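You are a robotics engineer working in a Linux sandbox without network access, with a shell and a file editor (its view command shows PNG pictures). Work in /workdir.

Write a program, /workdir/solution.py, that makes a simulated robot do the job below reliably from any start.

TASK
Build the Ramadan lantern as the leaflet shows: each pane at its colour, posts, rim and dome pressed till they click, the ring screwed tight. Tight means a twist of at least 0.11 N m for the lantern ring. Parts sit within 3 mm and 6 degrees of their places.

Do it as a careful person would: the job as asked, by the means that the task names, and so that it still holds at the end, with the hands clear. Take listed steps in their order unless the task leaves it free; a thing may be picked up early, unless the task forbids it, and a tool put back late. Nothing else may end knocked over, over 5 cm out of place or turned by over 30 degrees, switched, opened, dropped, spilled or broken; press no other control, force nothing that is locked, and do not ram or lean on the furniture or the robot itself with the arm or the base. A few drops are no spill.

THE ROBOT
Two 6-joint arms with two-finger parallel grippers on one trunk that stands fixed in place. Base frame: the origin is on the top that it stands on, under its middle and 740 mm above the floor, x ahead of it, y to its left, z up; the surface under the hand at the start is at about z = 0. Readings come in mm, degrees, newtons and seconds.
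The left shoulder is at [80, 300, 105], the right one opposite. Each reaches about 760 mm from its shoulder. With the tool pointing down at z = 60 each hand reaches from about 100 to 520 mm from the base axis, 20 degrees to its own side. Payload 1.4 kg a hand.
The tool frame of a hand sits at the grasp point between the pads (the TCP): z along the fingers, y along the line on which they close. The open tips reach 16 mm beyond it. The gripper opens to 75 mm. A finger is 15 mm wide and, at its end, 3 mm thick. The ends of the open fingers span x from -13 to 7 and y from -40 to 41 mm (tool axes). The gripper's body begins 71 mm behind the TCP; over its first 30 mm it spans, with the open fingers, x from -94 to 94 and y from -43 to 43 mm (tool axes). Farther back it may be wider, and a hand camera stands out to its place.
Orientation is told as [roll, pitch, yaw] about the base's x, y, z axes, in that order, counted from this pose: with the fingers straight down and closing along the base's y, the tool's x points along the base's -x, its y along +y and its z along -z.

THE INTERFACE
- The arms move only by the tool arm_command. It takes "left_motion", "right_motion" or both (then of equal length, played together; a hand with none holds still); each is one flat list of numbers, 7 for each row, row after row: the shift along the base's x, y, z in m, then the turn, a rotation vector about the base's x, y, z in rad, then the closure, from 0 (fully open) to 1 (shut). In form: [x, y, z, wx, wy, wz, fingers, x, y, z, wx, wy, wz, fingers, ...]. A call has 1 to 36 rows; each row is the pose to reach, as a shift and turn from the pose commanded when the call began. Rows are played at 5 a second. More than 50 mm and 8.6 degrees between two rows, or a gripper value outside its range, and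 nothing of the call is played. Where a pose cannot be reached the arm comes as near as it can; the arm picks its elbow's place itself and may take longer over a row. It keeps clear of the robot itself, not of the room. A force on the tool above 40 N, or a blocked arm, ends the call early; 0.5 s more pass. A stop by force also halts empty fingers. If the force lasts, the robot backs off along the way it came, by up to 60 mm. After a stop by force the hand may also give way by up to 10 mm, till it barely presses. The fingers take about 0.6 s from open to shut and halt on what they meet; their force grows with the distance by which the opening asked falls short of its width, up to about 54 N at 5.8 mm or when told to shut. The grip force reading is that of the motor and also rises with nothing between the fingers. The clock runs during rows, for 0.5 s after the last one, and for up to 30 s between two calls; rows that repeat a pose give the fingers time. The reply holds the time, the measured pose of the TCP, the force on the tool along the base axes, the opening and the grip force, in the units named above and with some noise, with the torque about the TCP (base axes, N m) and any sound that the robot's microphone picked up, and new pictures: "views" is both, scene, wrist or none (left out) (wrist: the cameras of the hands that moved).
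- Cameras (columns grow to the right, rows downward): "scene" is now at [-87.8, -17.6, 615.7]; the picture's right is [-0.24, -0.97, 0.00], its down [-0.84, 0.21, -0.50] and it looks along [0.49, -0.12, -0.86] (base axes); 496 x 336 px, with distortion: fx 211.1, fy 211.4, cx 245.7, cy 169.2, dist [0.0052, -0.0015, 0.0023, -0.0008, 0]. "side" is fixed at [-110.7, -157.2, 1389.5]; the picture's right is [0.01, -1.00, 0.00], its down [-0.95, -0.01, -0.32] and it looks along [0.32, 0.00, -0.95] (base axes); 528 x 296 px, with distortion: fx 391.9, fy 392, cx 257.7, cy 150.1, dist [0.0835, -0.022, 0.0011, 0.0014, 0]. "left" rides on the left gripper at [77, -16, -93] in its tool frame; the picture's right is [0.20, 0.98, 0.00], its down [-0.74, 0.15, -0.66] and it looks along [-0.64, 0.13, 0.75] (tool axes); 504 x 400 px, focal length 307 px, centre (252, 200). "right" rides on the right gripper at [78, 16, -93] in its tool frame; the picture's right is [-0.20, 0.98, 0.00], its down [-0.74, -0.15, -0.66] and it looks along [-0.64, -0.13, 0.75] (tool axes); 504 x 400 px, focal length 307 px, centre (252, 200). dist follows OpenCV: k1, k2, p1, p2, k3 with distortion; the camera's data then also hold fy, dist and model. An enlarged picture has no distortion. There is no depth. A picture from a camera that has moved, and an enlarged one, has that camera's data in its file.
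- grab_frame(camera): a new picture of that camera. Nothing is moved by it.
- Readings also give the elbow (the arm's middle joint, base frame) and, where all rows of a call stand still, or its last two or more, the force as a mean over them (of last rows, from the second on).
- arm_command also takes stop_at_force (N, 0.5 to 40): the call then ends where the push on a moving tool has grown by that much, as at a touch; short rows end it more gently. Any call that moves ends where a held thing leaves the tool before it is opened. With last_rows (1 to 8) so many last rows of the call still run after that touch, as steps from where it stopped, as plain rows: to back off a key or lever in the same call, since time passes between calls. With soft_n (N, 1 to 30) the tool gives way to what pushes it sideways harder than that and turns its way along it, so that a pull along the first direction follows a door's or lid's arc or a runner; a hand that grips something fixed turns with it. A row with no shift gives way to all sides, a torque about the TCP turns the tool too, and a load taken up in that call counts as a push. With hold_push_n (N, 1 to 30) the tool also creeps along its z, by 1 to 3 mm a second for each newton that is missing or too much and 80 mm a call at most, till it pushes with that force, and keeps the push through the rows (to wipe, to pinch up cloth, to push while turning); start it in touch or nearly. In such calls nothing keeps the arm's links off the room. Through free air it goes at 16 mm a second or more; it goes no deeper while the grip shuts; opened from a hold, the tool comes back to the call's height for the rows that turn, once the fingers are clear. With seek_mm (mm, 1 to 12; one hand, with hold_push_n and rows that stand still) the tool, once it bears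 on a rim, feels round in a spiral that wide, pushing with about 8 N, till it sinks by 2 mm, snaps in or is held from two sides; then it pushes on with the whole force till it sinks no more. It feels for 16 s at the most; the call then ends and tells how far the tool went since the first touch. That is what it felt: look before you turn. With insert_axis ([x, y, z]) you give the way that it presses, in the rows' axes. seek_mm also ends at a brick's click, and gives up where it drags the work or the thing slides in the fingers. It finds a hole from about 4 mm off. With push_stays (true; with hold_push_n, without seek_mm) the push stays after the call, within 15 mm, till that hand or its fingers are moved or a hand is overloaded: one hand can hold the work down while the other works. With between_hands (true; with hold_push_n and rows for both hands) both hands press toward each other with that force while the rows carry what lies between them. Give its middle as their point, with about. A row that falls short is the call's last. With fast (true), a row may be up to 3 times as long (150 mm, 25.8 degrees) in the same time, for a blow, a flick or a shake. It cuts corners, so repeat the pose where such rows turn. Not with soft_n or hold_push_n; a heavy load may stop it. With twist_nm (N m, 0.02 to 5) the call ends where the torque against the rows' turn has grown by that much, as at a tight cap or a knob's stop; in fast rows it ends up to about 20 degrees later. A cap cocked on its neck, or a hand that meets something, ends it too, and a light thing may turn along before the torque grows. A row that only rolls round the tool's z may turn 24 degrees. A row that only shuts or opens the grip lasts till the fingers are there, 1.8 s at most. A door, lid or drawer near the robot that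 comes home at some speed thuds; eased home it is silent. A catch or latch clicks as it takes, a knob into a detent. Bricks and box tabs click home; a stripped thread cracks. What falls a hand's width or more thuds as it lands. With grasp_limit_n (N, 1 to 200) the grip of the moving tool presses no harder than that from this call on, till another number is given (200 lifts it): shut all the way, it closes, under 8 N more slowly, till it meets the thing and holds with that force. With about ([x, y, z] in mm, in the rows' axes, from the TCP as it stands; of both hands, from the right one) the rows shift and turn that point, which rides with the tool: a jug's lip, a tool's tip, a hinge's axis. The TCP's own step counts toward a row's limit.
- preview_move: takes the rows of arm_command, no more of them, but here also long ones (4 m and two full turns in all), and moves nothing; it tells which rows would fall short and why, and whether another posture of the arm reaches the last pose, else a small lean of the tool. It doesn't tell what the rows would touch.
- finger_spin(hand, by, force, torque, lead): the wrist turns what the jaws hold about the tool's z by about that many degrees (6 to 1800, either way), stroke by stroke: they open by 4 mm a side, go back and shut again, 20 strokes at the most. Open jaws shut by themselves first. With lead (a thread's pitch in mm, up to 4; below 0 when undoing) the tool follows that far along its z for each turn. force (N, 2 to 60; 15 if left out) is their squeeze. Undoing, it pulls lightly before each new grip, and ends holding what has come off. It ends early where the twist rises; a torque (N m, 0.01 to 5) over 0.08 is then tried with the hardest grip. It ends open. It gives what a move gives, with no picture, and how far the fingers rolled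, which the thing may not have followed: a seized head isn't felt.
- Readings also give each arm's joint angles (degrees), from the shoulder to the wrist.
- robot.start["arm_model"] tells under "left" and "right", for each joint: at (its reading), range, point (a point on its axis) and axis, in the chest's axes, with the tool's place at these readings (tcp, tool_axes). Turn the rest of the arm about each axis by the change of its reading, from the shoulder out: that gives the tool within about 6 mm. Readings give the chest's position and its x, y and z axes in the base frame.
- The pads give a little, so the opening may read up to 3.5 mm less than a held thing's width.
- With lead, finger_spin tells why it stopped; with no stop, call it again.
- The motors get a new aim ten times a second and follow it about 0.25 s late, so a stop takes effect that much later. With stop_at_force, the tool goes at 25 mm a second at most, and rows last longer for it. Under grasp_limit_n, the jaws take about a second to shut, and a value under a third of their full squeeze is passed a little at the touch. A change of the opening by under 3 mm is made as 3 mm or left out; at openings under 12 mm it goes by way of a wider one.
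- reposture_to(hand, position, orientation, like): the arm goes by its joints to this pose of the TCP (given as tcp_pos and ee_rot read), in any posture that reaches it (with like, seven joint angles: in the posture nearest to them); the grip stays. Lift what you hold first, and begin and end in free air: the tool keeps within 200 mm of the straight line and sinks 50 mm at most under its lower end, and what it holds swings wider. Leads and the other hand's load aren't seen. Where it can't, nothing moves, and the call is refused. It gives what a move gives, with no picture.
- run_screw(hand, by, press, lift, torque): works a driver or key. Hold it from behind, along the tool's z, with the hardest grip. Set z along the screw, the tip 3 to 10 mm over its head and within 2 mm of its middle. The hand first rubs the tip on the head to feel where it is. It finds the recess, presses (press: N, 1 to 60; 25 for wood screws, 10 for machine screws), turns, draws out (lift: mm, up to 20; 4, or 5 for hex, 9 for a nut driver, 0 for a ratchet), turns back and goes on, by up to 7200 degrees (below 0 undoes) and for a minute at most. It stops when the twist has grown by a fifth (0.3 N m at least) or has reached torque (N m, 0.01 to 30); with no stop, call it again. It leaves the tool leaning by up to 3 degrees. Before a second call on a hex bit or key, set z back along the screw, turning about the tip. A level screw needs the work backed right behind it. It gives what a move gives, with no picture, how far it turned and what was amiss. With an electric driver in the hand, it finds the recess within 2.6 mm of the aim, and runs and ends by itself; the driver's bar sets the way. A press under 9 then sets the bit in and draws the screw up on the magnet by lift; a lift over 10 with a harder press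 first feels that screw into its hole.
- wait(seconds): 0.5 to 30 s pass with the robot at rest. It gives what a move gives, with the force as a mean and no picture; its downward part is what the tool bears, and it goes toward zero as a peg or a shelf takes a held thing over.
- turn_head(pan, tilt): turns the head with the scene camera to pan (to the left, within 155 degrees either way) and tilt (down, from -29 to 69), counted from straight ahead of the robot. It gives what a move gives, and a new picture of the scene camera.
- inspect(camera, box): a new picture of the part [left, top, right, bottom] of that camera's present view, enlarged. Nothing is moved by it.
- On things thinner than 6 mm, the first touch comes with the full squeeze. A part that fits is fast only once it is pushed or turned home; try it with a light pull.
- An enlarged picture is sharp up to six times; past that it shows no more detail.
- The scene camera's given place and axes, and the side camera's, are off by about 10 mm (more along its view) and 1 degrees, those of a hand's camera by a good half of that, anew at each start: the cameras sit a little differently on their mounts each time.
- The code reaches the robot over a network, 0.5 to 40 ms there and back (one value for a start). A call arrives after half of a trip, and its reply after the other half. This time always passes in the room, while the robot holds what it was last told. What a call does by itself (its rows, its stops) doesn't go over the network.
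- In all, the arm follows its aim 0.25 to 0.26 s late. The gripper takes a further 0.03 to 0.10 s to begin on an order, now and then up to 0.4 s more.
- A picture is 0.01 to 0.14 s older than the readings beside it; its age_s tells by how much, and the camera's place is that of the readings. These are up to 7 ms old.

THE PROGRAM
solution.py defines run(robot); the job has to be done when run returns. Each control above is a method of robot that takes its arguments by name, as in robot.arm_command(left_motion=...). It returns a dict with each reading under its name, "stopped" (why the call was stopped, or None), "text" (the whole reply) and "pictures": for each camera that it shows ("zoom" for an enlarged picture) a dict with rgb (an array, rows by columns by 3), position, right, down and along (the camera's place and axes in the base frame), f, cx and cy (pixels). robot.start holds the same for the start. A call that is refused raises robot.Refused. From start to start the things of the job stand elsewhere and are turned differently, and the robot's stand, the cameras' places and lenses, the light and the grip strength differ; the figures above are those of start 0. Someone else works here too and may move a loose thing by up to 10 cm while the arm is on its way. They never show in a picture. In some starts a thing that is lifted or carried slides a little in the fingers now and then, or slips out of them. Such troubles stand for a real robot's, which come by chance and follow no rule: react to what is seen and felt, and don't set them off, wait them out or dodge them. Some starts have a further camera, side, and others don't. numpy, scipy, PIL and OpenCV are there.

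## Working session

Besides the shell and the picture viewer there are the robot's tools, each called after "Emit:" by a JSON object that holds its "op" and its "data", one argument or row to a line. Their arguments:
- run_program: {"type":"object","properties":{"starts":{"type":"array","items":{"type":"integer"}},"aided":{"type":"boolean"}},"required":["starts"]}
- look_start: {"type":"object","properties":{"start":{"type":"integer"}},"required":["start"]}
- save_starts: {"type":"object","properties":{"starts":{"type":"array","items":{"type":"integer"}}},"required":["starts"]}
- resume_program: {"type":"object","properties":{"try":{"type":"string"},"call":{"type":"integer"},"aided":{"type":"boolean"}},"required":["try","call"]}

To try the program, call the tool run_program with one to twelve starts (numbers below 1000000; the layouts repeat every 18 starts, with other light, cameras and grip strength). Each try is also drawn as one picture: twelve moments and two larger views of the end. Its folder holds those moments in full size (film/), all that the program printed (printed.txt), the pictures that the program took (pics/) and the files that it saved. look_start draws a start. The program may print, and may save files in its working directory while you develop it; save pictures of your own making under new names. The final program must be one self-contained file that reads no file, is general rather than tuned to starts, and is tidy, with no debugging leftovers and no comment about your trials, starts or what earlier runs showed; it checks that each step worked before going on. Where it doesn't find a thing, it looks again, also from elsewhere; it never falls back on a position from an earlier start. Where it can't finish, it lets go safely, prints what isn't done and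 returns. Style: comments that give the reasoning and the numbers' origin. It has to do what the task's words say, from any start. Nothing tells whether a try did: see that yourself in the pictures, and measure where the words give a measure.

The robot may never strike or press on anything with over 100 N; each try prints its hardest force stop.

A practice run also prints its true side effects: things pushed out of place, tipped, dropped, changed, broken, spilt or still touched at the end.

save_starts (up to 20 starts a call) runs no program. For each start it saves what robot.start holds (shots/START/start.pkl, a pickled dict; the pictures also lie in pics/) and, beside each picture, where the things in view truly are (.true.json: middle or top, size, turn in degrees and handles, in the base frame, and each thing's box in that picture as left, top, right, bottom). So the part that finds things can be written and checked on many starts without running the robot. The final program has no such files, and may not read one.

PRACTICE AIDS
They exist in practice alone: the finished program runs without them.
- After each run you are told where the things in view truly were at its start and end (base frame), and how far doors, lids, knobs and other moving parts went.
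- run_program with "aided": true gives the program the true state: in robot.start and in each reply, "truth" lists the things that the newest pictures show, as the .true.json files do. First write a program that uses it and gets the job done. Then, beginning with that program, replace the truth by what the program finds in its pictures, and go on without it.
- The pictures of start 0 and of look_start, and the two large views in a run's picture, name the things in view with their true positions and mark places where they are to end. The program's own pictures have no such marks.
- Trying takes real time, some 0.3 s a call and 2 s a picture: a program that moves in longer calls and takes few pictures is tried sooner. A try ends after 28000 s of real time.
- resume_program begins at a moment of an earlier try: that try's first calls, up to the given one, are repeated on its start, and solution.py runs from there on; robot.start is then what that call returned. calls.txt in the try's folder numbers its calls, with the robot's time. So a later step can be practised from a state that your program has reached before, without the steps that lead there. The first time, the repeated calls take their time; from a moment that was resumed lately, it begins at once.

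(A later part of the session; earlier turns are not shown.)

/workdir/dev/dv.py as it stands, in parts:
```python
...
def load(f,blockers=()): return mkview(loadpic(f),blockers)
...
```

```bash
cd /workdir && python3 - <<'E'
import json,numpy as np,cv2
c=json.load(open('shots/3/pics/000_side.json'))
K=np.array([[c['f'],0,c['cx']],[0,c['fy'],c['cy']],[0,0,1]])
for p in [(59,137),(80,293),(440,272)]:
    u=cv2.undistortPoints(np.array([[p]],float),K,np.array(c['dist']))[0,0]
    d=u[0]*np.array(c['right'])+u[1]*np.array(c['down'])+np.array(c['along']);o=np.array(c['position'])
    print(p,(o-d*o[2]/d[2]).round())
E
```

```text
(59, 137) [551. 641.   0.]
(80, 293) [ 29. 650.   0.]
(440, 272) [-192. -489.    0.]
```

Emit:
{"op": "run_program", "data": {
  "starts": [1050,1060,1061,1062,1063,1064,1065,1066,1067,1069,1070,1071]
}}

```text
start 1050: the program ran to its end; ended at 1590 s after 956 calls; force stops 0; side effects: none; picture: runs/059_start1050/film.png
truly, at the start (base frame, mm): lantern base middle [268.0, -181.0, 19.0], turned -163.0 degrees; lantern candle middle [365.0, 203.0, 29.0], turned 119.0 degrees; red pane middle [455.0, 297.0, 56.0], turned 3.0 degrees; green pane middle [459.0, 217.0, 56.0], turned 3.0 degrees; blue pane middle [464.0, 137.0, 56.0], turned 3.0 degrees; red pane middle [457.0, 257.0, 56.0], turned 3.0 degrees; green pane middle [462.0, 177.0, 56.0], turned 3.0 degrees; blue pane middle [466.0, 97.0, 56.0], turned 3.0 degrees; lantern crown middle [366.0, -334.0, 6.0], turned 116.0 degrees; lantern post middle [455.0, 40.0, 54.0], turned -89.0 degrees; lantern post middle [456.0, 0.0, 54.0], turned -89.0 degrees; lantern post middle [457.0, -40.0, 54.0], turned -89.0 degrees; lantern post middle [458.0, -80.0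, 54.0], turned -89.0 degrees; lantern post middle [459.0, -120.0, 54.0], turned -89.0 degrees; lantern post middle [459.0, -160.0, 54.0], turned -89.0 degrees; lantern rim middle [233.0, 86.0, 8.0], turned -70.0 degrees
truly, at the end (base frame, mm): lantern base middle [191.0, 11.0, 19.0], turned 173.0 degrees; lantern candle middle [191.0, 11.0, 45.0], turned 71.0 degrees; red pane middle [197.0, 58.0, 67.0], turned -7.0 degrees; green pane middle [152.0, 40.0, 67.0], turned -128.0 degrees; blue pane middle [146.0, -8.0, 67.0], turned -67.0 degrees; red pane middle [185.0, -35.0, 67.0], turned -7.0 degrees; green pane middle [227.0, -17.0, 67.0], turned -127.0 degrees; blue pane middle [235.0, 30.0, 67.0], turned -67.0 degrees; lantern crown middle [191.0, 11.0, 208.0], turned 177.0 degrees; lantern post middle [169.0, 62.0, 79.0], turned -129.0 degrees; lantern post middle [135.0, 18.0, 79.0], turned -33.0 degrees; lantern post middle [224.0, 55.0, 79.0], turned -97.0 degrees; lantern post middle [157.0, -34.0, 79.0], turned -67.0 degrees; lantern post middle [246.0, 4.0, 79.0], turned -38.0 degrees; lantern post middle [212.0, -41.0, 79.0], turned -83.0 degrees; lantern rim middle [191.0, 11.0, 128.0], turned -67.0 degrees
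BUILT
real 3402 sim 1590 calls 956 arm 2865 pics 307

start 1060: the program ran to its end; ended at 1636 s after 1027 calls; force stops 0; side effects: none; picture: runs/059_start1060/film.png
truly, at the start (base frame, mm): lantern base middle [330.0, -135.0, 19.0], turned -90.0 degrees; lantern candle middle [284.0, 222.0, 29.0], turned 12.0 degrees; red pane middle [459.0, 322.0, 56.0], turned -2.0 degrees; green pane middle [456.0, 242.0, 56.0], turned -2.0 degrees; blue pane middle [453.0, 162.0, 56.0], turned -2.0 degrees; red pane middle [458.0, 282.0, 56.0], turned -2.0 degrees; green pane middle [455.0, 202.0, 56.0], turned -2.0 degrees; blue pane middle [451.0, 122.0, 56.0], turned -2.0 degrees; lantern crown middle [286.0, -419.0, 6.0], turned -9.0 degrees; lantern post middle [451.0, 41.0, 54.0], turned -91.0 degrees; lantern post middle [450.0, 1.0, 54.0], turned -91.0 degrees; lantern post middle [449.0, -39.0, 54.0], turned -91.0 degrees; lantern post middle [449.0, -79.0, 54.0], turned -91.0 degrees; lantern post middle [448.0, -119.0, 54.0], turned -91.0 degrees; lantern post middle [448.0, -159.0, 54.0], turned -91.0 degrees; lantern rim middle [257.0, 70.0, 8.0], turned 175.0 degrees
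truly, at the end (base frame, mm): lantern base middle [224.0, 24.0, 19.0], turned -117.0 degrees; lantern candle middle [224.0, 24.0, 45.0], turned -33.0 degrees; red pane middle [265.0, 4.0, 67.0], turned -117.0 degrees; green pane middle [264.0, 51.0, 67.0], turned -57.0 degrees; blue pane middle [226.0, -24.0, 67.0], turned 3.0 degrees; red pane middle [181.0, 46.0, 67.0], turned -117.0 degrees; green pane middle [181.0, -4.0, 67.0], turned -57.0 degrees; blue pane middle [221.0, 73.0, 67.0], turned 3.0 degrees; lantern crown middle [223.0, 24.0, 208.0], turned 87.0 degrees; lantern post middle [193.0, 71.0, 79.0], turned -116.0 degrees; lantern post middle [249.0, 74.0, 79.0], turned -103.0 degrees; lantern post middle [168.0, 21.0, 79.0], turned -41.0 degrees; lantern post middle [280.0, 27.0, 79.0], turned -13.0 degrees; lantern post middle [198.0, -26.0, 79.0], turned -57.0 degrees; lantern post middle [254.0, -23.0, 79.0], turned -71.0 degrees; lantern rim middle [224.0, 24.0, 128.0], turned -177.0 degrees
rim: the rim is not where it was
BUILT
real 3494 sim 1636 calls 1027 arm 2937 pics 326

start 1061: the program ran to its end; ended at 1663 s after 1028 calls; force stops 0; side effects: none; picture: runs/059_start1061/film.png
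truly, at the start (base frame, mm): lantern base middle [315.0, -125.0, 19.0], turned -100.0 degrees; lantern candle middle [518.0, 267.0, 29.0], turned 108.0 degrees; red pane middle [446.0, 340.0, 56.0], turned 1.0 degrees; green pane middle [448.0, 260.0, 56.0], turned 1.0 degrees; blue pane middle [450.0, 180.0, 56.0], turned 1.0 degrees; red pane middle [447.0, 300.0, 56.0], turned 1.0 degrees; green pane middle [449.0, 220.0, 56.0], turned 1.0 degrees; blue pane middle [451.0, 140.0, 56.0], turned 1.0 degrees; lantern crown middle [352.0, -279.0, 6.0], turned -8.0 degrees; lantern post middle [453.0, 40.0, 54.0], turned -90.0 degrees; lantern post middle [453.0, 0.0, 54.0], turned -90.0 degrees; lantern post middle [453.0, -40.0, 54.0], turned -90.0 degrees; lantern post middle [453.0, -80.0, 54.0], turned -90.0 degrees; lantern post middle [453.0, -120.0, 54.0], turned -90.0 degrees; lantern post middle [453.0, -160.0, 54.0], turned -90.0 degrees; lantern rim middle [189.0, 49.0, 8.0], turned 7.0 degrees
truly, at the end (base frame, mm): lantern base middle [234.0, 20.0, 19.0], turned -120.0 degrees; lantern candle middle [234.0, 20.0, 45.0], turned 9.0 degrees; red pane middle [192.0, 44.0, 67.0], turned -120.0 degrees; green pane middle [192.0, -4.0, 67.0], turned -60.0 degrees; blue pane middle [234.0, 68.0, 67.0], turned 0.0 degrees; red pane middle [276.0, -4.0, 67.0], turned -120.0 degrees; green pane middle [276.0, 44.0, 67.0], turned -60.0 degrees; blue pane middle [234.0, -28.0, 67.0], turned 0.0 degrees; lantern crown middle [234.0, 20.0, 208.0], turned 50.0 degrees; lantern post middle [206.0, 69.0, 79.0], turned -101.0 degrees; lantern post middle [178.0, 20.0, 79.0], turned -138.0 degrees; lantern post middle [262.0, 69.0, 79.0], turned -65.0 degrees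; lantern post middle [206.0, -28.0, 79.0], turned -45.0 degrees; lantern post middle [290.0, 20.0, 79.0], turned -15.0 degrees; lantern post middle [262.0, -28.0, 79.0], turned -89.0 degrees; lantern rim middle [234.0, 20.0, 128.0], turned 0.0 degrees
rim: the rim is not where it was
rim: the right arm fell short: stopped in row 5 (right hand): the held thing left the tool; the commanded pose is now the measured one
BUILT
real 3554 sim 1663 calls 1028 arm 2996 pics 321

start 1062: the program ran to its end; ended at 1493 s after 932 calls; force stops 0; side effects: none; picture: runs/059_start1062/film.png
truly, at the start (base frame, mm): lantern base middle [305.0, -109.0, 19.0], turned -88.0 degrees; lantern candle middle [269.0, 176.0, 29.0], turned -149.0 degrees; red pane middle [491.0, 302.0, 56.0], turned -7.0 degrees; green pane middle [481.0, 223.0, 56.0], turned -7.0 degrees; blue pane middle [472.0, 143.0, 56.0], turned -7.0 degrees; red pane middle [486.0, 262.0, 56.0], turned -7.0 degrees; green pane middle [477.0, 183.0, 56.0], turned -7.0 degrees; blue pane middle [467.0, 104.0, 56.0], turned -7.0 degrees; lantern crown middle [304.0, -291.0, 6.0], turned 144.0 degrees; lantern post middle [453.0, 40.0, 54.0], turned -90.0 degrees; lantern post middle [453.0, 0.0, 54.0], turned -90.0 degrees; lantern post middle [453.0, -40.0, 54.0], turned -90.0 degrees; lantern post middle [453.0, -80.0, 54.0], turned -90.0 degrees; lantern post middle [453.0, -120.0, 54.0], turned -90.0 degrees; lantern post middle [453.0, -160.0, 54.0], turned -90.0 degrees; lantern rim middle [195.0, 69.0, 8.0], turned 10.0 degrees
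truly, at the end (base frame, mm): lantern base middle [209.0, 18.0, 19.0], turned -64.0 degrees; lantern candle middle [208.0, 18.0, 45.0], turned -77.0 degrees; red pane middle [253.0, 39.0, 67.0], turned -64.0 degrees; green pane middle [206.0, -31.0, 67.0], turned -4.0 degrees; blue pane middle [249.0, -9.0, 67.0], turned -124.0 degrees; red pane middle [168.0, -2.0, 67.0], turned -64.0 degrees; green pane middle [212.0, 66.0, 67.0], turned -4.0 degrees; blue pane middle [169.0, 45.0, 67.0], turned -124.0 degrees; lantern crown middle [209.0, 18.0, 208.0], turned -166.0 degrees; lantern post middle [184.0, 68.0, 79.0], turned -125.0 degrees; lantern post middle [153.0, 22.0, 79.0], turned -47.0 degrees; lantern post middle [240.0, 64.0, 79.0], turned -67.0 degrees; lantern post middle [178.0, -29.0, 79.0], turned -63.0 degrees; lantern post middle [265.0, 14.0, 79.0], turned -50.0 degrees; lantern rim middle [209.0, 18.0, 128.0], turned -4.0 degrees; lantern dome middle [209.0, 18.0, 175.0], turned -124.0 degrees
BUILT
real 3208 sim 1493 calls 932 arm 2669 pics 306

start 1063: the program ran to its end; ended at 1487 s after 942 calls; force stops 0; side effects: none; picture: runs/059_start1063/film.png
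truly, at the start (base frame, mm): lantern base middle [302.0, -129.0, 19.0], turned 74.0 degrees; lantern candle middle [433.0, 89.0, 29.0], turned 12.0 degrees; red pane middle [449.0, 343.0, 56.0], turned 2.0 degrees; green pane middle [452.0, 263.0, 56.0], turned 2.0 degrees; blue pane middle [455.0, 183.0, 56.0], turned 2.0 degrees; red pane middle [450.0, 303.0, 56.0], turned 2.0 degrees; green pane middle [453.0, 223.0, 56.0], turned 2.0 degrees; blue pane middle [457.0, 143.0, 56.0], turned 2.0 degrees; lantern crown middle [249.0, -297.0, 6.0], turned 169.0 degrees; lantern post middle [453.0, 40.0, 54.0], turned -90.0 degrees; lantern post middle [453.0, 0.0, 54.0], turned -90.0 degrees; lantern post middle [453.0, -40.0, 54.0], turned -90.0 degrees; lantern post middle [453.0, -80.0, 54.0], turned -90.0 degrees; lantern post middle [453.0, -120.0, 54.0], turned -90.0 degrees; lantern post middle [453.0, -160.0, 54.0], turned -90.0 degrees; lantern rim middle [288.0, 89.0, 8.0], turned -101.0 degrees
truly, at the end (base frame, mm): lantern base middle [216.0, 23.0, 19.0], turned 58.0 degrees; lantern candle middle [215.0, 23.0, 45.0], turned 30.0 degrees; red pane middle [177.0, 47.0, 67.0], turned -122.0 degrees; green pane middle [259.0, 46.0, 67.0], turned -62.0 degrees; blue pane middle [217.0, 71.0, 67.0], turned -2.0 degrees; red pane middle [257.0, -3.0, 67.0], turned -122.0 degrees; green pane middle [173.0, 0.0, 67.0], turned -61.0 degrees; blue pane middle [214.0, -29.0, 67.0], turned -2.0 degrees; lantern crown middle [216.0, 22.0, 208.0], turned -102.0 degrees; lantern post middle [190.0, 72.0, 79.0], turned -125.0 degrees; lantern post middle [160.0, 25.0, 79.0], turned -48.0 degrees; lantern post middle [246.0, 70.0, 79.0], turned -47.0 degrees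; lantern post middle [186.0, -25.0, 79.0], turned -34.0 degrees; lantern post middle [272.0, 21.0, 79.0], turned -29.0 degrees; lantern post middle [242.0, -27.0, 79.0], turned -75.0 degrees; lantern rim middle [216.0, 23.0, 128.0], turned -122.0 degrees
BUILT
real 3221 sim 1486 calls 942 arm 2703 pics 297

start 1064: the program ran to its end; ended at 2040 s after 1252 calls; force stops 0; side effects: none; picture: runs/059_start1064/film.png
truly, at the start (base frame, mm): lantern base middle [262.0, -160.0, 19.0], turned 87.0 degrees; lantern candle middle [375.0, 224.0, 29.0], turned 178.0 degrees; red pane middle [477.0, 298.0, 56.0], turned -3.0 degrees; green pane middle [473.0, 218.0, 56.0], turned -3.0 degrees; blue pane middle [469.0, 138.0, 56.0], turned -3.0 degrees; red pane middle [475.0, 258.0, 56.0], turned -3.0 degrees; green pane middle [471.0, 178.0, 56.0], turned -3.0 degrees; blue pane middle [467.0, 98.0, 56.0], turned -3.0 degrees; lantern crown middle [373.0, -533.0, 6.0], turned 126.0 degrees; lantern post middle [453.0, 40.0, 54.0], turned -90.0 degrees; lantern post middle [453.0, 0.0, 54.0], turned -90.0 degrees; lantern post middle [453.0, -40.0, 54.0], turned -90.0 degrees; lantern post middle [453.0, -80.0, 54.0], turned -90.0 degrees; lantern post middle [453.0, -120.0, 54.0], turned -90.0 degrees; lantern post middle [453.0, -160.0, 54.0], turned -90.0 degrees; lantern rim middle [278.0, 38.0, 8.0], turned -92.0 degrees
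truly, at the end (base frame, mm): lantern base middle [187.0, 7.0, 19.0], turned 110.0 degrees; lantern candle middle [187.0, 8.0, 45.0], turned -157.0 degrees; red pane middle [141.0, -10.0, 67.0], turned -70.0 degrees; green pane middle [195.0, 55.0, 67.0], turned -10.0 degrees; blue pane middle [149.0, 38.0, 67.0], turned -130.0 degrees; red pane middle [232.0, 24.0, 67.0], turned -69.0 degrees; green pane middle [179.0, -41.0, 67.0], turned -10.0 degrees; blue pane middle [224.0, -24.0, 67.0], turned -129.0 degrees; lantern crown middle [186.0, 7.0, 208.0], turned -138.0 degrees; lantern post middle [167.0, 60.0, 79.0], turned -129.0 degrees; lantern post middle [132.0, 16.0, 79.0], turned -129.0 degrees; lantern post middle [222.0, 50.0, 79.0], turned -86.0 degrees; lantern post middle [151.0, -36.0, 79.0], turned -70.0 degrees; lantern post middle [242.0, -2.0, 79.0], turned -38.0 degrees; lantern rim middle [187.0, 7.0, 128.0], turned -129.0 degrees; lantern dome middle [187.0, 7.0, 175.0], turned 111.0 degrees
dome: the right arm fell short: stopped in row 9 (right hand): the held thing left the tool; the commanded pose is now the measured one
ring: the ring is not seen in the hand
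ring: the right arm fell short: stopped in row 6 (right hand): the held thing left the tool; the commanded pose is now the measured one
BUILT
real 4860 sim 2040 calls 1252 arm 3792 pics 551

start 1065: the program ran to its end; ended at 1389 s after 897 calls; force stops 0; side effects: none; picture: runs/059_start1065/film.png
truly, at the start (base frame, mm): lantern base middle [257.0, 16.0, 19.0], turned 168.0 degrees; lantern candle middle [284.0, 441.0, 29.0], turned 124.0 degrees; red pane middle [471.0, 497.0, 56.0], turned -11.0 degrees; green pane middle [456.0, 419.0, 56.0], turned -11.0 degrees; blue pane middle [441.0, 340.0, 56.0], turned -11.0 degrees; red pane middle [464.0, 458.0, 56.0], turned -11.0 degrees; green pane middle [448.0, 379.0, 56.0], turned -11.0 degrees; blue pane middle [433.0, 301.0, 56.0], turned -11.0 degrees; lantern crown middle [352.0, -250.0, 6.0], turned -19.0 degrees; lantern post middle [453.0, 240.0, 54.0], turned -90.0 degrees; lantern post middle [453.0, 200.0, 54.0], turned -90.0 degrees; lantern post middle [453.0, 160.0, 54.0], turned -90.0 degrees; lantern post middle [453.0, 120.0, 54.0], turned -90.0 degrees; lantern post middle [453.0, 80.0, 54.0], turned -90.0 degrees; lantern post middle [453.0, 40.0, 54.0], turned -90.0 degrees; lantern rim middle [230.0, 259.0, 8.0], turned 95.0 degrees
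truly, at the end (base frame, mm): lantern base middle [238.0, 25.0, 19.0], turned 174.0 degrees; lantern candle middle [238.0, 25.0, 45.0], turned 21.0 degrees; red pane middle [243.0, 76.0, 67.0], turned -6.0 degrees; green pane middle [277.0, -4.0, 67.0], turned -126.0 degrees; blue pane middle [282.0, 45.0, 67.0], turned -66.0 degrees; red pane middle [233.0, -26.0, 67.0], turned -6.0 degrees; green pane middle [197.0, 55.0, 67.0], turned -126.0 degrees; blue pane middle [194.0, 5.0, 67.0], turned -65.0 degrees; lantern crown middle [238.0, 24.0, 208.0], turned 18.0 degrees; lantern post middle [215.0, 76.0, 79.0], turned -141.0 degrees; lantern post middle [182.0, 30.0, 79.0], turned -156.0 degrees; lantern post middle [205.0, -21.0, 79.0], turned -97.0 degrees; lantern post middle [261.0, -26.0, 79.0], turned -125.0 degrees; lantern rim middle [238.0, 25.0, 128.0], turned -6.0 degrees; lantern dome middle [238.0, 25.0, 175.0], turned -65.0 degrees; lantern ring middle [238.0, 25.0, 241.0], turned 159.0 degrees
BUILT
real 3221 sim 1389 calls 897 arm 2710 pics 310

start 1066: the program ran to its end; ended at 1608 s after 1008 calls; force stops 0; side effects: none; picture: runs/059_start1066/film.png
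truly, at the start (base frame, mm): lantern base middle [313.0, -123.0, 19.0], turned 115.0 degrees; lantern candle middle [408.0, 395.0, 29.0], turned -99.0 degrees; red pane middle [474.0, 304.0, 56.0], turned 2.0 degrees; green pane middle [477.0, 224.0, 56.0], turned 2.0 degrees; blue pane middle [480.0, 145.0, 56.0], turned 2.0 degrees; red pane middle [476.0, 264.0, 56.0], turned 2.0 degrees; green pane middle [478.0, 185.0, 56.0], turned 2.0 degrees; blue pane middle [481.0, 105.0, 56.0], turned 2.0 degrees; lantern crown middle [336.0, -607.0, 6.0], turned -35.0 degrees; lantern post middle [453.0, 40.0, 54.0], turned -90.0 degrees; lantern post middle [453.0, 0.0, 54.0], turned -90.0 degrees; lantern post middle [453.0, -40.0, 54.0], turned -90.0 degrees; lantern post middle [453.0, -80.0, 54.0], turned -90.0 degrees; lantern post middle [453.0, -120.0, 54.0], turned -90.0 degrees; lantern post middle [453.0, -160.0, 54.0], turned -90.0 degrees; lantern rim middle [219.0, 78.0, 8.0], turned 111.0 degrees
truly, at the end (base frame, mm): lantern base middle [226.0, 14.0, 19.0], turned 120.0 degrees; lantern candle middle [226.0, 13.0, 45.0], turned -155.0 degrees; red pane middle [268.0, 37.0, 67.0], turned -60.0 degrees; green pane middle [226.0, -35.0, 67.0], turned 0.0 degrees; blue pane middle [269.0, -10.0, 67.0], turned -120.0 degrees; red pane middle [184.0, -10.0, 67.0], turned -60.0 degrees; green pane middle [227.0, 62.0, 67.0], turned 0.0 degrees; blue pane middle [184.0, 38.0, 67.0], turned -120.0 degrees; lantern crown middle [226.0, 14.0, 208.0], turned 67.0 degrees; lantern post middle [198.0, 62.0, 79.0], turned -131.0 degrees; lantern post middle [254.0, 62.0, 79.0], turned -110.0 degrees; lantern post middle [170.0, 14.0, 79.0], turned -150.0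 degrees; lantern post middle [282.0, 14.0, 79.0], turned -27.0 degrees; lantern post middle [198.0, -35.0, 79.0], turned -56.0 degrees; lantern post middle [254.0, -35.0, 79.0], turned -104.0 degrees; lantern rim middle [226.0, 14.0, 128.0], turned 120.0 degrees
BUILT
real 3521 sim 1608 calls 1008 arm 2974 pics 316

start 1067: the program ran to its end; ended at 1528 s after 965 calls; force stops 0; side effects: none; picture: runs/059_start1067/film.png
truly, at the start (base frame, mm): lantern base middle [271.0, -156.0, 19.0], turned -176.0 degrees; lantern candle middle [120.0, -113.0, 29.0], turned 83.0 degrees; red pane middle [454.0, 340.0, 56.0], turned 1.0 degrees; green pane middle [455.0, 260.0, 56.0], turned 1.0 degrees; blue pane middle [457.0, 180.0, 56.0], turned 1.0 degrees; red pane middle [454.0, 300.0, 56.0], turned 1.0 degrees; green pane middle [456.0, 220.0, 56.0], turned 1.0 degrees; blue pane middle [457.0, 140.0, 56.0], turned 1.0 degrees; lantern crown middle [268.0, -445.0, 6.0], turned -149.0 degrees; lantern post middle [453.0, 40.0, 54.0], turned -90.0 degrees; lantern post middle [453.0, 0.0, 54.0], turned -90.0 degrees; lantern post middle [453.0, -40.0, 54.0], turned -90.0 degrees; lantern post middle [453.0, -80.0, 54.0], turned -90.0 degrees; lantern post middle [453.0, -120.0, 54.0], turned -90.0 degrees; lantern post middle [453.0, -160.0, 54.0], turned -90.0 degrees; lantern rim middle [329.0, 20.0, 8.0], turned -88.0 degrees
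truly, at the end (base frame, mm): lantern base middle [215.0, 34.0, 19.0], turned -179.0 degrees; lantern candle middle [215.0, 35.0, 45.0], turned 69.0 degrees; red pane middle [216.0, -12.0, 67.0], turned 1.0 degrees; green pane middle [258.0, 10.0, 67.0], turned -119.0 degrees; blue pane middle [174.0, 9.0, 67.0], turned -59.0 degrees; red pane middle [215.0, 83.0, 67.0], turned 1.0 degrees; green pane middle [171.0, 59.0, 67.0], turned -119.0 degrees; blue pane middle [257.0, 59.0, 67.0], turned -59.0 degrees; lantern crown middle [215.0, 34.0, 208.0], turned -52.0 degrees; lantern post middle [186.0, 82.0, 79.0], turned -120.0 degrees; lantern post middle [159.0, 33.0, 79.0], turned -44.0 degrees; lantern post middle [242.0, 83.0, 79.0], turned -58.0 degrees; lantern post middle [188.0, -15.0, 79.0], turned -45.0 degrees; lantern post middle [271.0, 35.0, 79.0], turned -15.0 degrees; lantern post middle [244.0, -14.0, 79.0], turned -74.0 degrees; lantern rim middle [215.0, 34.0, 128.0], turned -119.0 degrees
BUILT
real 3313 sim 1528 calls 965 arm 2763 pics 318

start 1069: the program ran to its end; ended at 1611 s after 1000 calls; force stops 0; side effects: none; picture: runs/059_start1069/film.png
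truly, at the start (base frame, mm): lantern base middle [240.0, -121.0, 19.0], turned -20.0 degrees; lantern candle middle [514.0, 118.0, 29.0], turned -102.0 degrees; red pane middle [448.0, 348.0, 56.0], turned 0.0 degrees; green pane middle [448.0, 268.0, 56.0], turned 0.0 degrees; blue pane middle [448.0, 188.0, 56.0], turned 0.0 degrees; red pane middle [448.0, 308.0, 56.0], turned 0.0 degrees; green pane middle [448.0, 228.0, 56.0], turned 0.0 degrees; blue pane middle [448.0, 148.0, 56.0], turned 0.0 degrees; lantern crown middle [359.0, -493.0, 6.0], turned 47.0 degrees; lantern post middle [453.0, 40.0, 54.0], turned -90.0 degrees; lantern post middle [453.0, 0.0, 54.0], turned -90.0 degrees; lantern post middle [453.0, -40.0, 54.0], turned -90.0 degrees; lantern post middle [453.0, -80.0, 54.0], turned -90.0 degrees; lantern post middle [453.0, -120.0, 54.0], turned -90.0 degrees; lantern post middle [453.0, -160.0, 54.0], turned -90.0 degrees; lantern rim middle [326.0, 75.0, 8.0], turned -81.0 degrees
truly, at the end (base frame, mm): lantern base middle [191.0, -16.0, 19.0], turned -9.0 degrees; lantern candle middle [192.0, -16.0, 45.0], turned -140.0 degrees; red pane middle [183.0, -64.0, 67.0], turned -10.0 degrees; green pane middle [229.0, -47.0, 67.0], turned -130.0 degrees; blue pane middle [146.0, -33.0, 67.0], turned -69.0 degrees; red pane middle [199.0, 29.0, 67.0], turned -9.0 degrees; green pane middle [156.0, 13.0, 67.0], turned -129.0 degrees; blue pane middle [237.0, 1.0, 67.0], turned -69.0 degrees; lantern crown middle [192.0, -15.0, 208.0], turned 143.0 degrees; lantern post middle [172.0, 37.0, 79.0], turned -128.0 degrees; lantern post middle [136.0, -7.0, 79.0], turned -54.0 degrees; lantern post middle [227.0, 28.0, 79.0], turned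 -86.0 degrees; lantern post middle [156.0, -59.0, 79.0], turned -84.0 degrees; lantern post middle [247.0, -25.0, 79.0], turned -27.0 degrees; lantern post middle [211.0, -68.0, 79.0], turned -83.0 degrees; lantern rim middle [191.0, -16.0, 128.0], turned -130.0 degrees
BUILT
real 3631 sim 1611 calls 1000 arm 3059 pics 322

start 1070: the program ran to its end; ended at 1537 s after 980 calls; force stops 0; side effects: none; picture: runs/059_start1070/film.png
truly, at the start (base frame, mm): lantern base middle [333.0, -105.0, 19.0], turned -90.0 degrees; lantern candle middle [404.0, 435.0, 29.0], turned 116.0 degrees; red pane middle [453.0, 343.0, 56.0], turned 0.0 degrees; green pane middle [453.0, 263.0, 56.0], turned 0.0 degrees; blue pane middle [453.0, 183.0, 56.0], turned 0.0 degrees; red pane middle [453.0, 303.0, 56.0], turned 0.0 degrees; green pane middle [453.0, 223.0, 56.0], turned 0.0 degrees; blue pane middle [453.0, 143.0, 56.0], turned 0.0 degrees; lantern crown middle [308.0, -540.0, 6.0], turned -146.0 degrees; lantern post middle [453.0, 90.0, 54.0], turned -90.0 degrees; lantern post middle [453.0, 50.0, 54.0], turned -90.0 degrees; lantern post middle [453.0, 10.0, 54.0], turned -90.0 degrees; lantern post middle [453.0, -30.0, 54.0], turned -90.0 degrees; lantern post middle [453.0, -70.0, 54.0], turned -90.0 degrees; lantern post middle [453.0, -110.0, 54.0], turned -90.0 degrees; lantern rim middle [299.0, 162.0, 8.0], turned -133.0 degrees
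truly, at the end (base frame, mm): lantern base middle [207.0, 18.0, 19.0], turned -63.0 degrees; lantern candle middle [206.0, 18.0, 45.0], turned 54.0 degrees; red pane middle [250.0, 40.0, 67.0], turned -63.0 degrees; green pane middle [209.0, 66.0, 67.0], turned -4.0 degrees; blue pane middle [247.0, -9.0, 67.0], turned -124.0 degrees; red pane middle [163.0, -4.0, 67.0], turned -63.0 degrees; green pane middle [204.0, -28.0, 67.0], turned -3.0 degrees; blue pane middle [164.0, 46.0, 67.0], turned -123.0 degrees; lantern crown middle [207.0, 18.0, 208.0], turned -40.0 degrees; lantern post middle [181.0, 68.0, 79.0], turned -138.0 degrees; lantern post middle [151.0, 21.0, 79.0], turned -151.0 degrees; lantern post middle [237.0, 65.0, 79.0], turned -80.0 degrees; lantern post middle [176.0, -29.0, 79.0], turned -74.0 degrees; lantern post middle [263.0, 15.0, 79.0], turned -64.0 degrees; lantern post middle [232.0, -32.0, 79.0], turned -108.0 degrees; lantern rim middle [207.0, 18.0, 128.0], turned 177.0 degrees
dome: the left arm fell short: stopped in row 9 (left hand): the held thing left the tool; the commanded pose is now the measured one
BUILT
real 3426 sim 1537 calls 980 arm 2890 pics 320

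start 1071: the program ran to its end; ended at 1665 s after 1045 calls; force stops 1, the hardest at 40 N; side effects: none; picture: runs/059_start1071/film.png
truly, at the start (base frame, mm): lantern base middle [333.0, -150.0, 19.0], turned -89.0 degrees; lantern candle middle [452.0, 387.0, 29.0], turned 102.0 degrees; red pane middle [448.0, 324.0, 56.0], turned 6.0 degrees; green pane middle [456.0, 244.0, 56.0], turned 6.0 degrees; blue pane middle [464.0, 164.0, 56.0], turned 6.0 degrees; red pane middle [452.0, 284.0, 56.0], turned 6.0 degrees; green pane middle [460.0, 204.0, 56.0], turned 6.0 degrees; blue pane middle [467.0, 125.0, 56.0], turned 6.0 degrees; lantern crown middle [361.0, -423.0, 6.0], turned 61.0 degrees; lantern post middle [453.0, 40.0, 54.0], turned -90.0 degrees; lantern post middle [453.0, 0.0, 54.0], turned -90.0 degrees; lantern post middle [453.0, -40.0, 54.0], turned -90.0 degrees; lantern post middle [453.0, -80.0, 54.0], turned -90.0 degrees; lantern post middle [453.0, -120.0, 54.0], turned -90.0 degrees; lantern post middle [453.0, -160.0, 54.0], turned -90.0 degrees; lantern rim middle [288.0, 43.0, 8.0], turned -90.0 degrees
truly, at the end (base frame, mm): lantern base middle [226.0, 35.0, 19.0], turned -115.0 degrees; lantern candle middle [225.0, 35.0, 45.0], turned 44.0 degrees; red pane middle [269.0, 14.0, 67.0], turned -115.0 degrees; green pane middle [268.0, 64.0, 67.0], turned -55.0 degrees; blue pane middle [222.0, 83.0, 67.0], turned 5.0 degrees; red pane middle [182.0, 55.0, 67.0], turned -115.0 degrees; green pane middle [186.0, 7.0, 67.0], turned -55.0 degrees; blue pane middle [229.0, -14.0, 67.0], turned 5.0 degrees; lantern crown middle [225.0, 34.0, 208.0], turned 156.0 degrees; lantern post middle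 [194.0, 81.0, 79.0], turned -115.0 degrees; lantern post middle [170.0, 30.0, 79.0], turned -42.0 degrees; lantern post middle [202.0, -16.0, 79.0], turned -55.0 degrees; lantern rim middle [226.0, 35.0, 128.0], turned -116.0 degrees; lantern dome middle [226.0, 35.0, 175.0], turned 4.0 degrees; lantern ring middle [226.0, 35.0, 241.0], turned 173.0 degrees; lantern leaflet middle [484.0, -405.0, 147.0], turned -90.0 degrees
rim: the right arm fell short: stopped in row 1 (right hand): the force on the tool passed its limit at 40 N (the readings are from after the stop); the commanded pose is now the measured one
BUILT
real 3686 sim 1664 calls 1045 arm 3086 pics 368
```

```bash
cd /workdir && ls runs/059_start1063 | grep -v "^v" | head -40; cat dev/parts.py
```

```text
calls.txt
film
film.png
joints.txt
log.txt
m0181_left_2_6.pkl
m0185_left_2_0.pkl
m0194_left_2_0.pkl
m0213_left_4_6.pkl
m0217_left_4_0.pkl
m0227_left_4_0.pkl
m0245_left_8_6.pkl
m0249_left_8_0.pkl
m0259_left_8_0.pkl
m0275_left_5_6.pkl
m0279_left_5_0.pkl
m0289_left_5_0.pkl
m0305_left_6_6.pkl
m0309_left_6_0.pkl
m0318_left_6_0.pkl
m0334_left_7_6.pkl
m0338_left_7_0.pkl
m0348_left_7_0.pkl
m0365_left_3_6.pkl
m0369_left_3_0.pkl
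m0378_left_3_0.pkl
m0400_right_14_6.pkl
m0403_right_14_0.pkl
m0407_right_14_0.pkl
m0411_right_14_0.pkl
m0421_right_14_0.pkl
m0440_right_13_6.pkl
m0444_right_13_0.pkl
m0455_right_13_0.pkl
m0473_right_12_6.pkl
m0477_right_12_0.pkl
m0488_right_12_0.pkl
m0509_right_11_6.pkl
m0513_right_11_0.pkl
m0524_right_11_0.pkl
# ---------------------------------------------------------------- the lantern's parts
# All sizes (mm) were measured in enlarged pictures of the parts. Each part's origin is the middle of its
# underside, and the corners of the six-sided ones lie on its x axis.

COLOURS = ('red', 'green', 'blue')
BASE_TOP, BASE_SIDE, WELL_FLOOR, WELL_SIDE = 30.4, 61.2, 16.3, 11.6     # the well is the candle's socket
SLOT_OUT, PIN_OUT, PIN_TOP = 48.4, 56.4, 38.0
PANE_HEIGHT, POST_HEIGHT, POST_PIN = 102.0, 90.0, 8.0
RIM_PLATE, COLLAR_TOP, COLLAR_OUT = 6.0, 16.0, 36.0
KNOB_TOP, STUD_TOP, CROWN_HEIGHT = 76.5, 98.0, 12.0
RING_LOOP = 32.4
RACK_PLACES = np.arange(100, -101, -40)
RACK_FLOOR = 5.0
RING_ENTRY = 9.5        # how far above its seat the ring meets the stud's tip


def base_model(marks=()):
    model = [Piece('gold', lathe([(77, 0), (77, 5.8), (72.7, 16.4)], 6)),
             Piece('gold', lathe([(70.7, 16.4), (70.7, BASE_TOP)], 6))]
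    for k, colour in enumerate(marks):
        model += [Piece(colour, block((52.85, 61.5), (-18, 18), (30.7,)), Z).placed(rz(60 * k + 30)),
                  Piece(colour, block((61.5,), (-18, 18), (18.6, 30.7)), X).placed(rz(60 * k + 30))]
    return model


def pane_model(colour):
    """Seen at a grazing angle a pane mirrors the room, so each face is a patch that counts only where it shows well."""
    corners = block((-21, 21), (-2, 2), (0, PANE_HEIGHT))
    return [Piece(colour, corners, rough=True)] \
        + [Piece(colour, corners[corners @ n == (corners @ n).max()], n) for n in (X, -X, Y, -Y, Z)]


def six_walls(outer, inner, bottom, top):
    return [Piece('gold', np.vstack([circle(r, z, 6, 60 * k)[:2] for r in (outer, inner) for z in (bottom, top)]))
            for k in range(6)]


def dome_model():
    profile = np.array([(49.2, 12), (52.4, 18), (48.2, 32.6), (33.5, 48.4), (13.5, 61)])
    model = [Piece('gold', lathe([(49.2, 0), profile[0]], 6)), Piece('gold', lathe(profile, 6)),
             Piece('gold', lathe([(11.9, 61), (11.9, KNOB_TOP)])),
             Piece('gold', lathe([(2.8, KNOB_TOP), (2.8, STUD_TOP - 1), (1.8, STUD_TOP)], 16))]
    for band, size in ((1, 4.1), (2, 3.0)):     # a dark dot sits in the middle of each face of two bands
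        low, high = (np.array([r * math.sqrt(0.75), 0, z]) for r, z in profile[band:band + 2])
        axes = np.array([Y, unit(high - low), np.cross(Y, unit(high - low))])
        dot = Piece('gap', circle(size, 0.3, 12) @ axes + (low + high) / 2, axes[2])
        model += [dot.placed(rz(30 + 60 * k)) for k in range(6)]
    return model


def crown_model(on_table):
    """On the table its sides are lost in its own shadow, and only the top is good to measure by."""
    profiles = [(13.5, 0), (13.5, 1.5)], [(13, 1.5), (17, 4), (17, CROWN_HEIGHT)]
    return [Piece('teal', lathe(profile), rough=on_table) for profile in profiles] \
        + [Piece('teal face', circle(17, CROWN_HEIGHT), Z), Piece('bore', circle(3.4, CROWN_HEIGHT, 16), Z)]


def ring_model():
    tube = apply(shifted(15.8) @ rx(90), circle(2.9, 0, 12))
    arc = Piece('gold', np.vstack([tube, apply(rz(15), tube)]))
    nut = [Piece('gold', lathe([(11.2, 0), (11.2, 11.4), (4, 17.4)], 24)),
           Piece('gold face', circle(11.1, 0), -Z), Piece('bore', circle(3.4, 0, 16), -Z)]
    return nut + [arc.placed(shifted(z=RING_LOOP) @ rx(90) @ rz(15 * k)) for k in range(24)]


POST = [Piece('brass', lathe([(5.5, 0), (5.5, POST_HEIGHT)], 24)),
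        Piece('brass', lathe([(2.3, POST_HEIGHT), (2.3, 95.5), (0.8, POST_HEIGHT + POST_PIN)], 12))]
CANDLE = [Piece('wax', lathe([(11, 0), (11, 58)])), Piece('white', circle(11, 58), Z)]
RIM = six_walls(69.25, 40.25, 0, RIM_PLATE) + six_walls(42.8, 40.25, RIM_PLATE, COLLAR_TOP)
PANE_RACK = [Piece('wood', block((-32, 32), (-116.5, 116.5), (0, 22)))]
POST_RACK = [Piece('wood', block((-23.7, 23.7), (-118, 118), (0, 27.7)))]
LEAFLET = [Piece('paper', [(x + t, y, z) for y in (-212, 212) for x, z in ((0, 0), (80, 294)) for t in (0, 1)])]
```

```bash
cd /workdir && for d in runs/059_*; do echo "$d snaps $(grep -c -i 'SOUND.*snap' $d/log.txt) cracks $(grep -c -i 'crack' $d/log.txt) $(grep ' final ' $d/log.txt | tail -1)"; done; grep -i "sound" runs/059_start1071/log.txt | cut -c1-200 | head -20
```

```text
runs/059_start1050 snaps 0 cracks 0 c951 final 400.78 0.30 36.50 
runs/059_start1060 snaps 0 cracks 0 c1022 final 195.57 0.21 36.40 
runs/059_start1061 snaps 0 cracks 0 c1023 final 184.40 0.27 36.50 
runs/059_start1062 snaps 0 cracks 0 c927 final 388.36 0.24 36.80 
runs/059_start1063 snaps 0 cracks 0 c937 final 94.35 0.33 36.50 
runs/059_start1064 snaps 0 cracks 0 c1248 final 372.21 0.26 36.50 
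runs/059_start1065 snaps 0 cracks 0 c893 final 402.46 0.34 4.60 
runs/059_start1066 snaps 0 cracks 0 c1003 final 358.39 0.27 36.40 
runs/059_start1067 snaps 0 cracks 0 c960 final 261.78 0.30 36.60 
runs/059_start1069 snaps 0 cracks 0 c995 final 76.51 0.29 36.90 
runs/059_start1070 snaps 0 cracks 0 c976 final 366.81 0.28 4.90 
runs/059_start1071 snaps 0 cracks 0 c1040 final 137.58 0.30 36.90 
```

```bash
cd /workdir && for d in runs/059_*; do echo "$d snaps $(grep -c -i 'HEARD.*snap' $d/log.txt) other: $(grep -i 'HEARD' $d/log.txt | grep -v snap | awk '{print $3}' | sort | uniq -c | tr '\n' ' ')"; done; grep -h "LEFT.*pane" runs/059_start1063/log.txt runs/059_start1065/log.txt | cut -c1-200; ls runs/059_start1063/film runs/059_start1063/*.txt
```

```text
runs/059_start1050 snaps 8 other: 
runs/059_start1060 snaps 8 other: 
runs/059_start1061 snaps 8 other: 
runs/059_start1062 snaps 8 other: 
runs/059_start1063 snaps 8 other: 
runs/059_start1064 snaps 8 other: 
runs/059_start1065 snaps 8 other: 
runs/059_start1066 snaps 8 other: 
runs/059_start1067 snaps 8 other: 
runs/059_start1069 snaps 8 other: 
runs/059_start1070 snaps 8 other: 
runs/059_start1071 snaps 8 other: 
c230 LEFT red pane [0.3 -0.11 -0.03 1.16 -0.47 -0.09] 0.84 104 
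c262 LEFT blue pane [-0.36 -0.12 0.56 1.85 -0.08 -0.31] 0.99 189 
c292 LEFT green pane [-0.55 -0.42 0.56 -0.73 -0.17 0.07] 0.93 82 
c321 LEFT green pane [0.04 -0.58 0.5 -0.32 -0.56 -0.09] 0.99 168 
c351 LEFT blue pane [-0.14 -0.03 0.58 -0.05 -0 0.04] 0.98 81 
c381 LEFT red pane [0.47 -0.72 0.5 -1.91 -0.4 -0.22] 0.94 128 
c187 LEFT green pane [1.63 -0.85 -0.33 0.01 -0.98 -1.08] 0.89 127 
c220 LEFT red pane [0.38 0.04 0.49 -0.54 -0.17 -0.07] 0.93 199 
c251 LEFT blue pane [-0.57 -1.67 0.78 0.15 -0.47 -0.47] 0.88 86 
c281 LEFT blue pane [-0.39 -0.41 1.5 -0.37 -0.31 -0.15] 0.99 166 
c311 LEFT red pane [0.31 0.35 0.76 0.07 -0.17 -0.54] 0.99 84 
c341 LEFT green pane [0.54 -0.35 -0.26 -1.23 -1.2 -0.36] 0.89 90 
runs/059_start1063/calls.txt
runs/059_start1063/joints.txt
runs/059_start1063/log.txt
runs/059_start1063/printed.txt
runs/059_start1063/prof.txt

runs/059_start1063/film:
00_0s.png
01_52s.png
02_91s.png
03_158s.png
04_228s.png
05_361s.png
06_503s.png
07_740s.png
08_867s.png
09_1073s.png
10_1259s.png
11_1487s.png
```

```bash
cd /workdir && awk '/===== set_part rim 0/,/===== set_part dome/' runs/059_start1071/log.txt | grep -E "=====|peck|rub|press|bear|HEARD|TROUBLE|LEFT|hover" | cut -c1-200; echo; for d in runs/059_*; do echo $d $(grep -E " bear | press " $d/log.txt | grep True | tail -2 | awk '{print $2,$3}'); done
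```

```text
c671 ===== set_part rim 0 963.10 
c694 hover 1.58 [0.13 -1.5 -0.22 -0 -0.07 -0.12] 
c695 peck [0 0.] -0.69 [1.38 0.66 -0.81 0.02 -0.28 0.23] [0.3 -1.3 5.] 
c696 rub 1.60 2.99 [0.4 2.2 -3 0.3 -0.5 0.2] [0.7 -0.1 -0.4] 
c697 press 4 False [1 2.9 1.5 0.4 -1.1 0.3] [0.6 -1.3 6.2] 2.20 
c698 press 9 False [2 3.6 3.4 0.5 -1.8 0.3] [0.4 -1.6 10.3] 2.20 
c718 bear 4 False [-1.2 1.7 -4.2 0.2 -1.3 -1.] -4.44 [0.8 0.8 6.2] 75.00 
c719 bear 12 False [-2.1 1.8 -4.2 0.4 -1.9 -1.5] -4.76 [0.6 0.3 12.2] 75.00 
c720 bear 19 False [-1.8 2.2 -3.9 0.5 -2.3 -1.9] -4.34 [0.1 -0.4 19.2] 75.00 
c721 bear 25 True [-0 3.2 -0.2 0.2 -2.1 -2.2] -0.27 [-1.7 -0.2 23.9] 75.00 
c722 TROUBLE rim the right arm fell short: stopped in row 1 (right hand): the force on the tool passed its limit at 40 N (the readings are from after the stop); the commanded pose is now the measured 
c722 ===== set_part rim 1 1037.10 
c728 LEFT rim [1.72 0.54 0.61 -1.45 0.41 -0.32] 0.81 300 
c732 ===== set_part dome 0 1047.20 

runs/059_start1050 bear 25 press 20
runs/059_start1060 bear 30 press 27
runs/059_start1061 bear 19 press 27
runs/059_start1062 bear 30 press 27
runs/059_start1063 bear 30 press 34
runs/059_start1064 bear 25 press 27
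runs/059_start1065 bear 30 press 27
runs/059_start1066 bear 30 press 27
runs/059_start1067 bear 19 press 20
runs/059_start1069 bear 19 press 27
runs/059_start1070 bear 25 press 20
runs/059_start1071 bear 25 press 27
```

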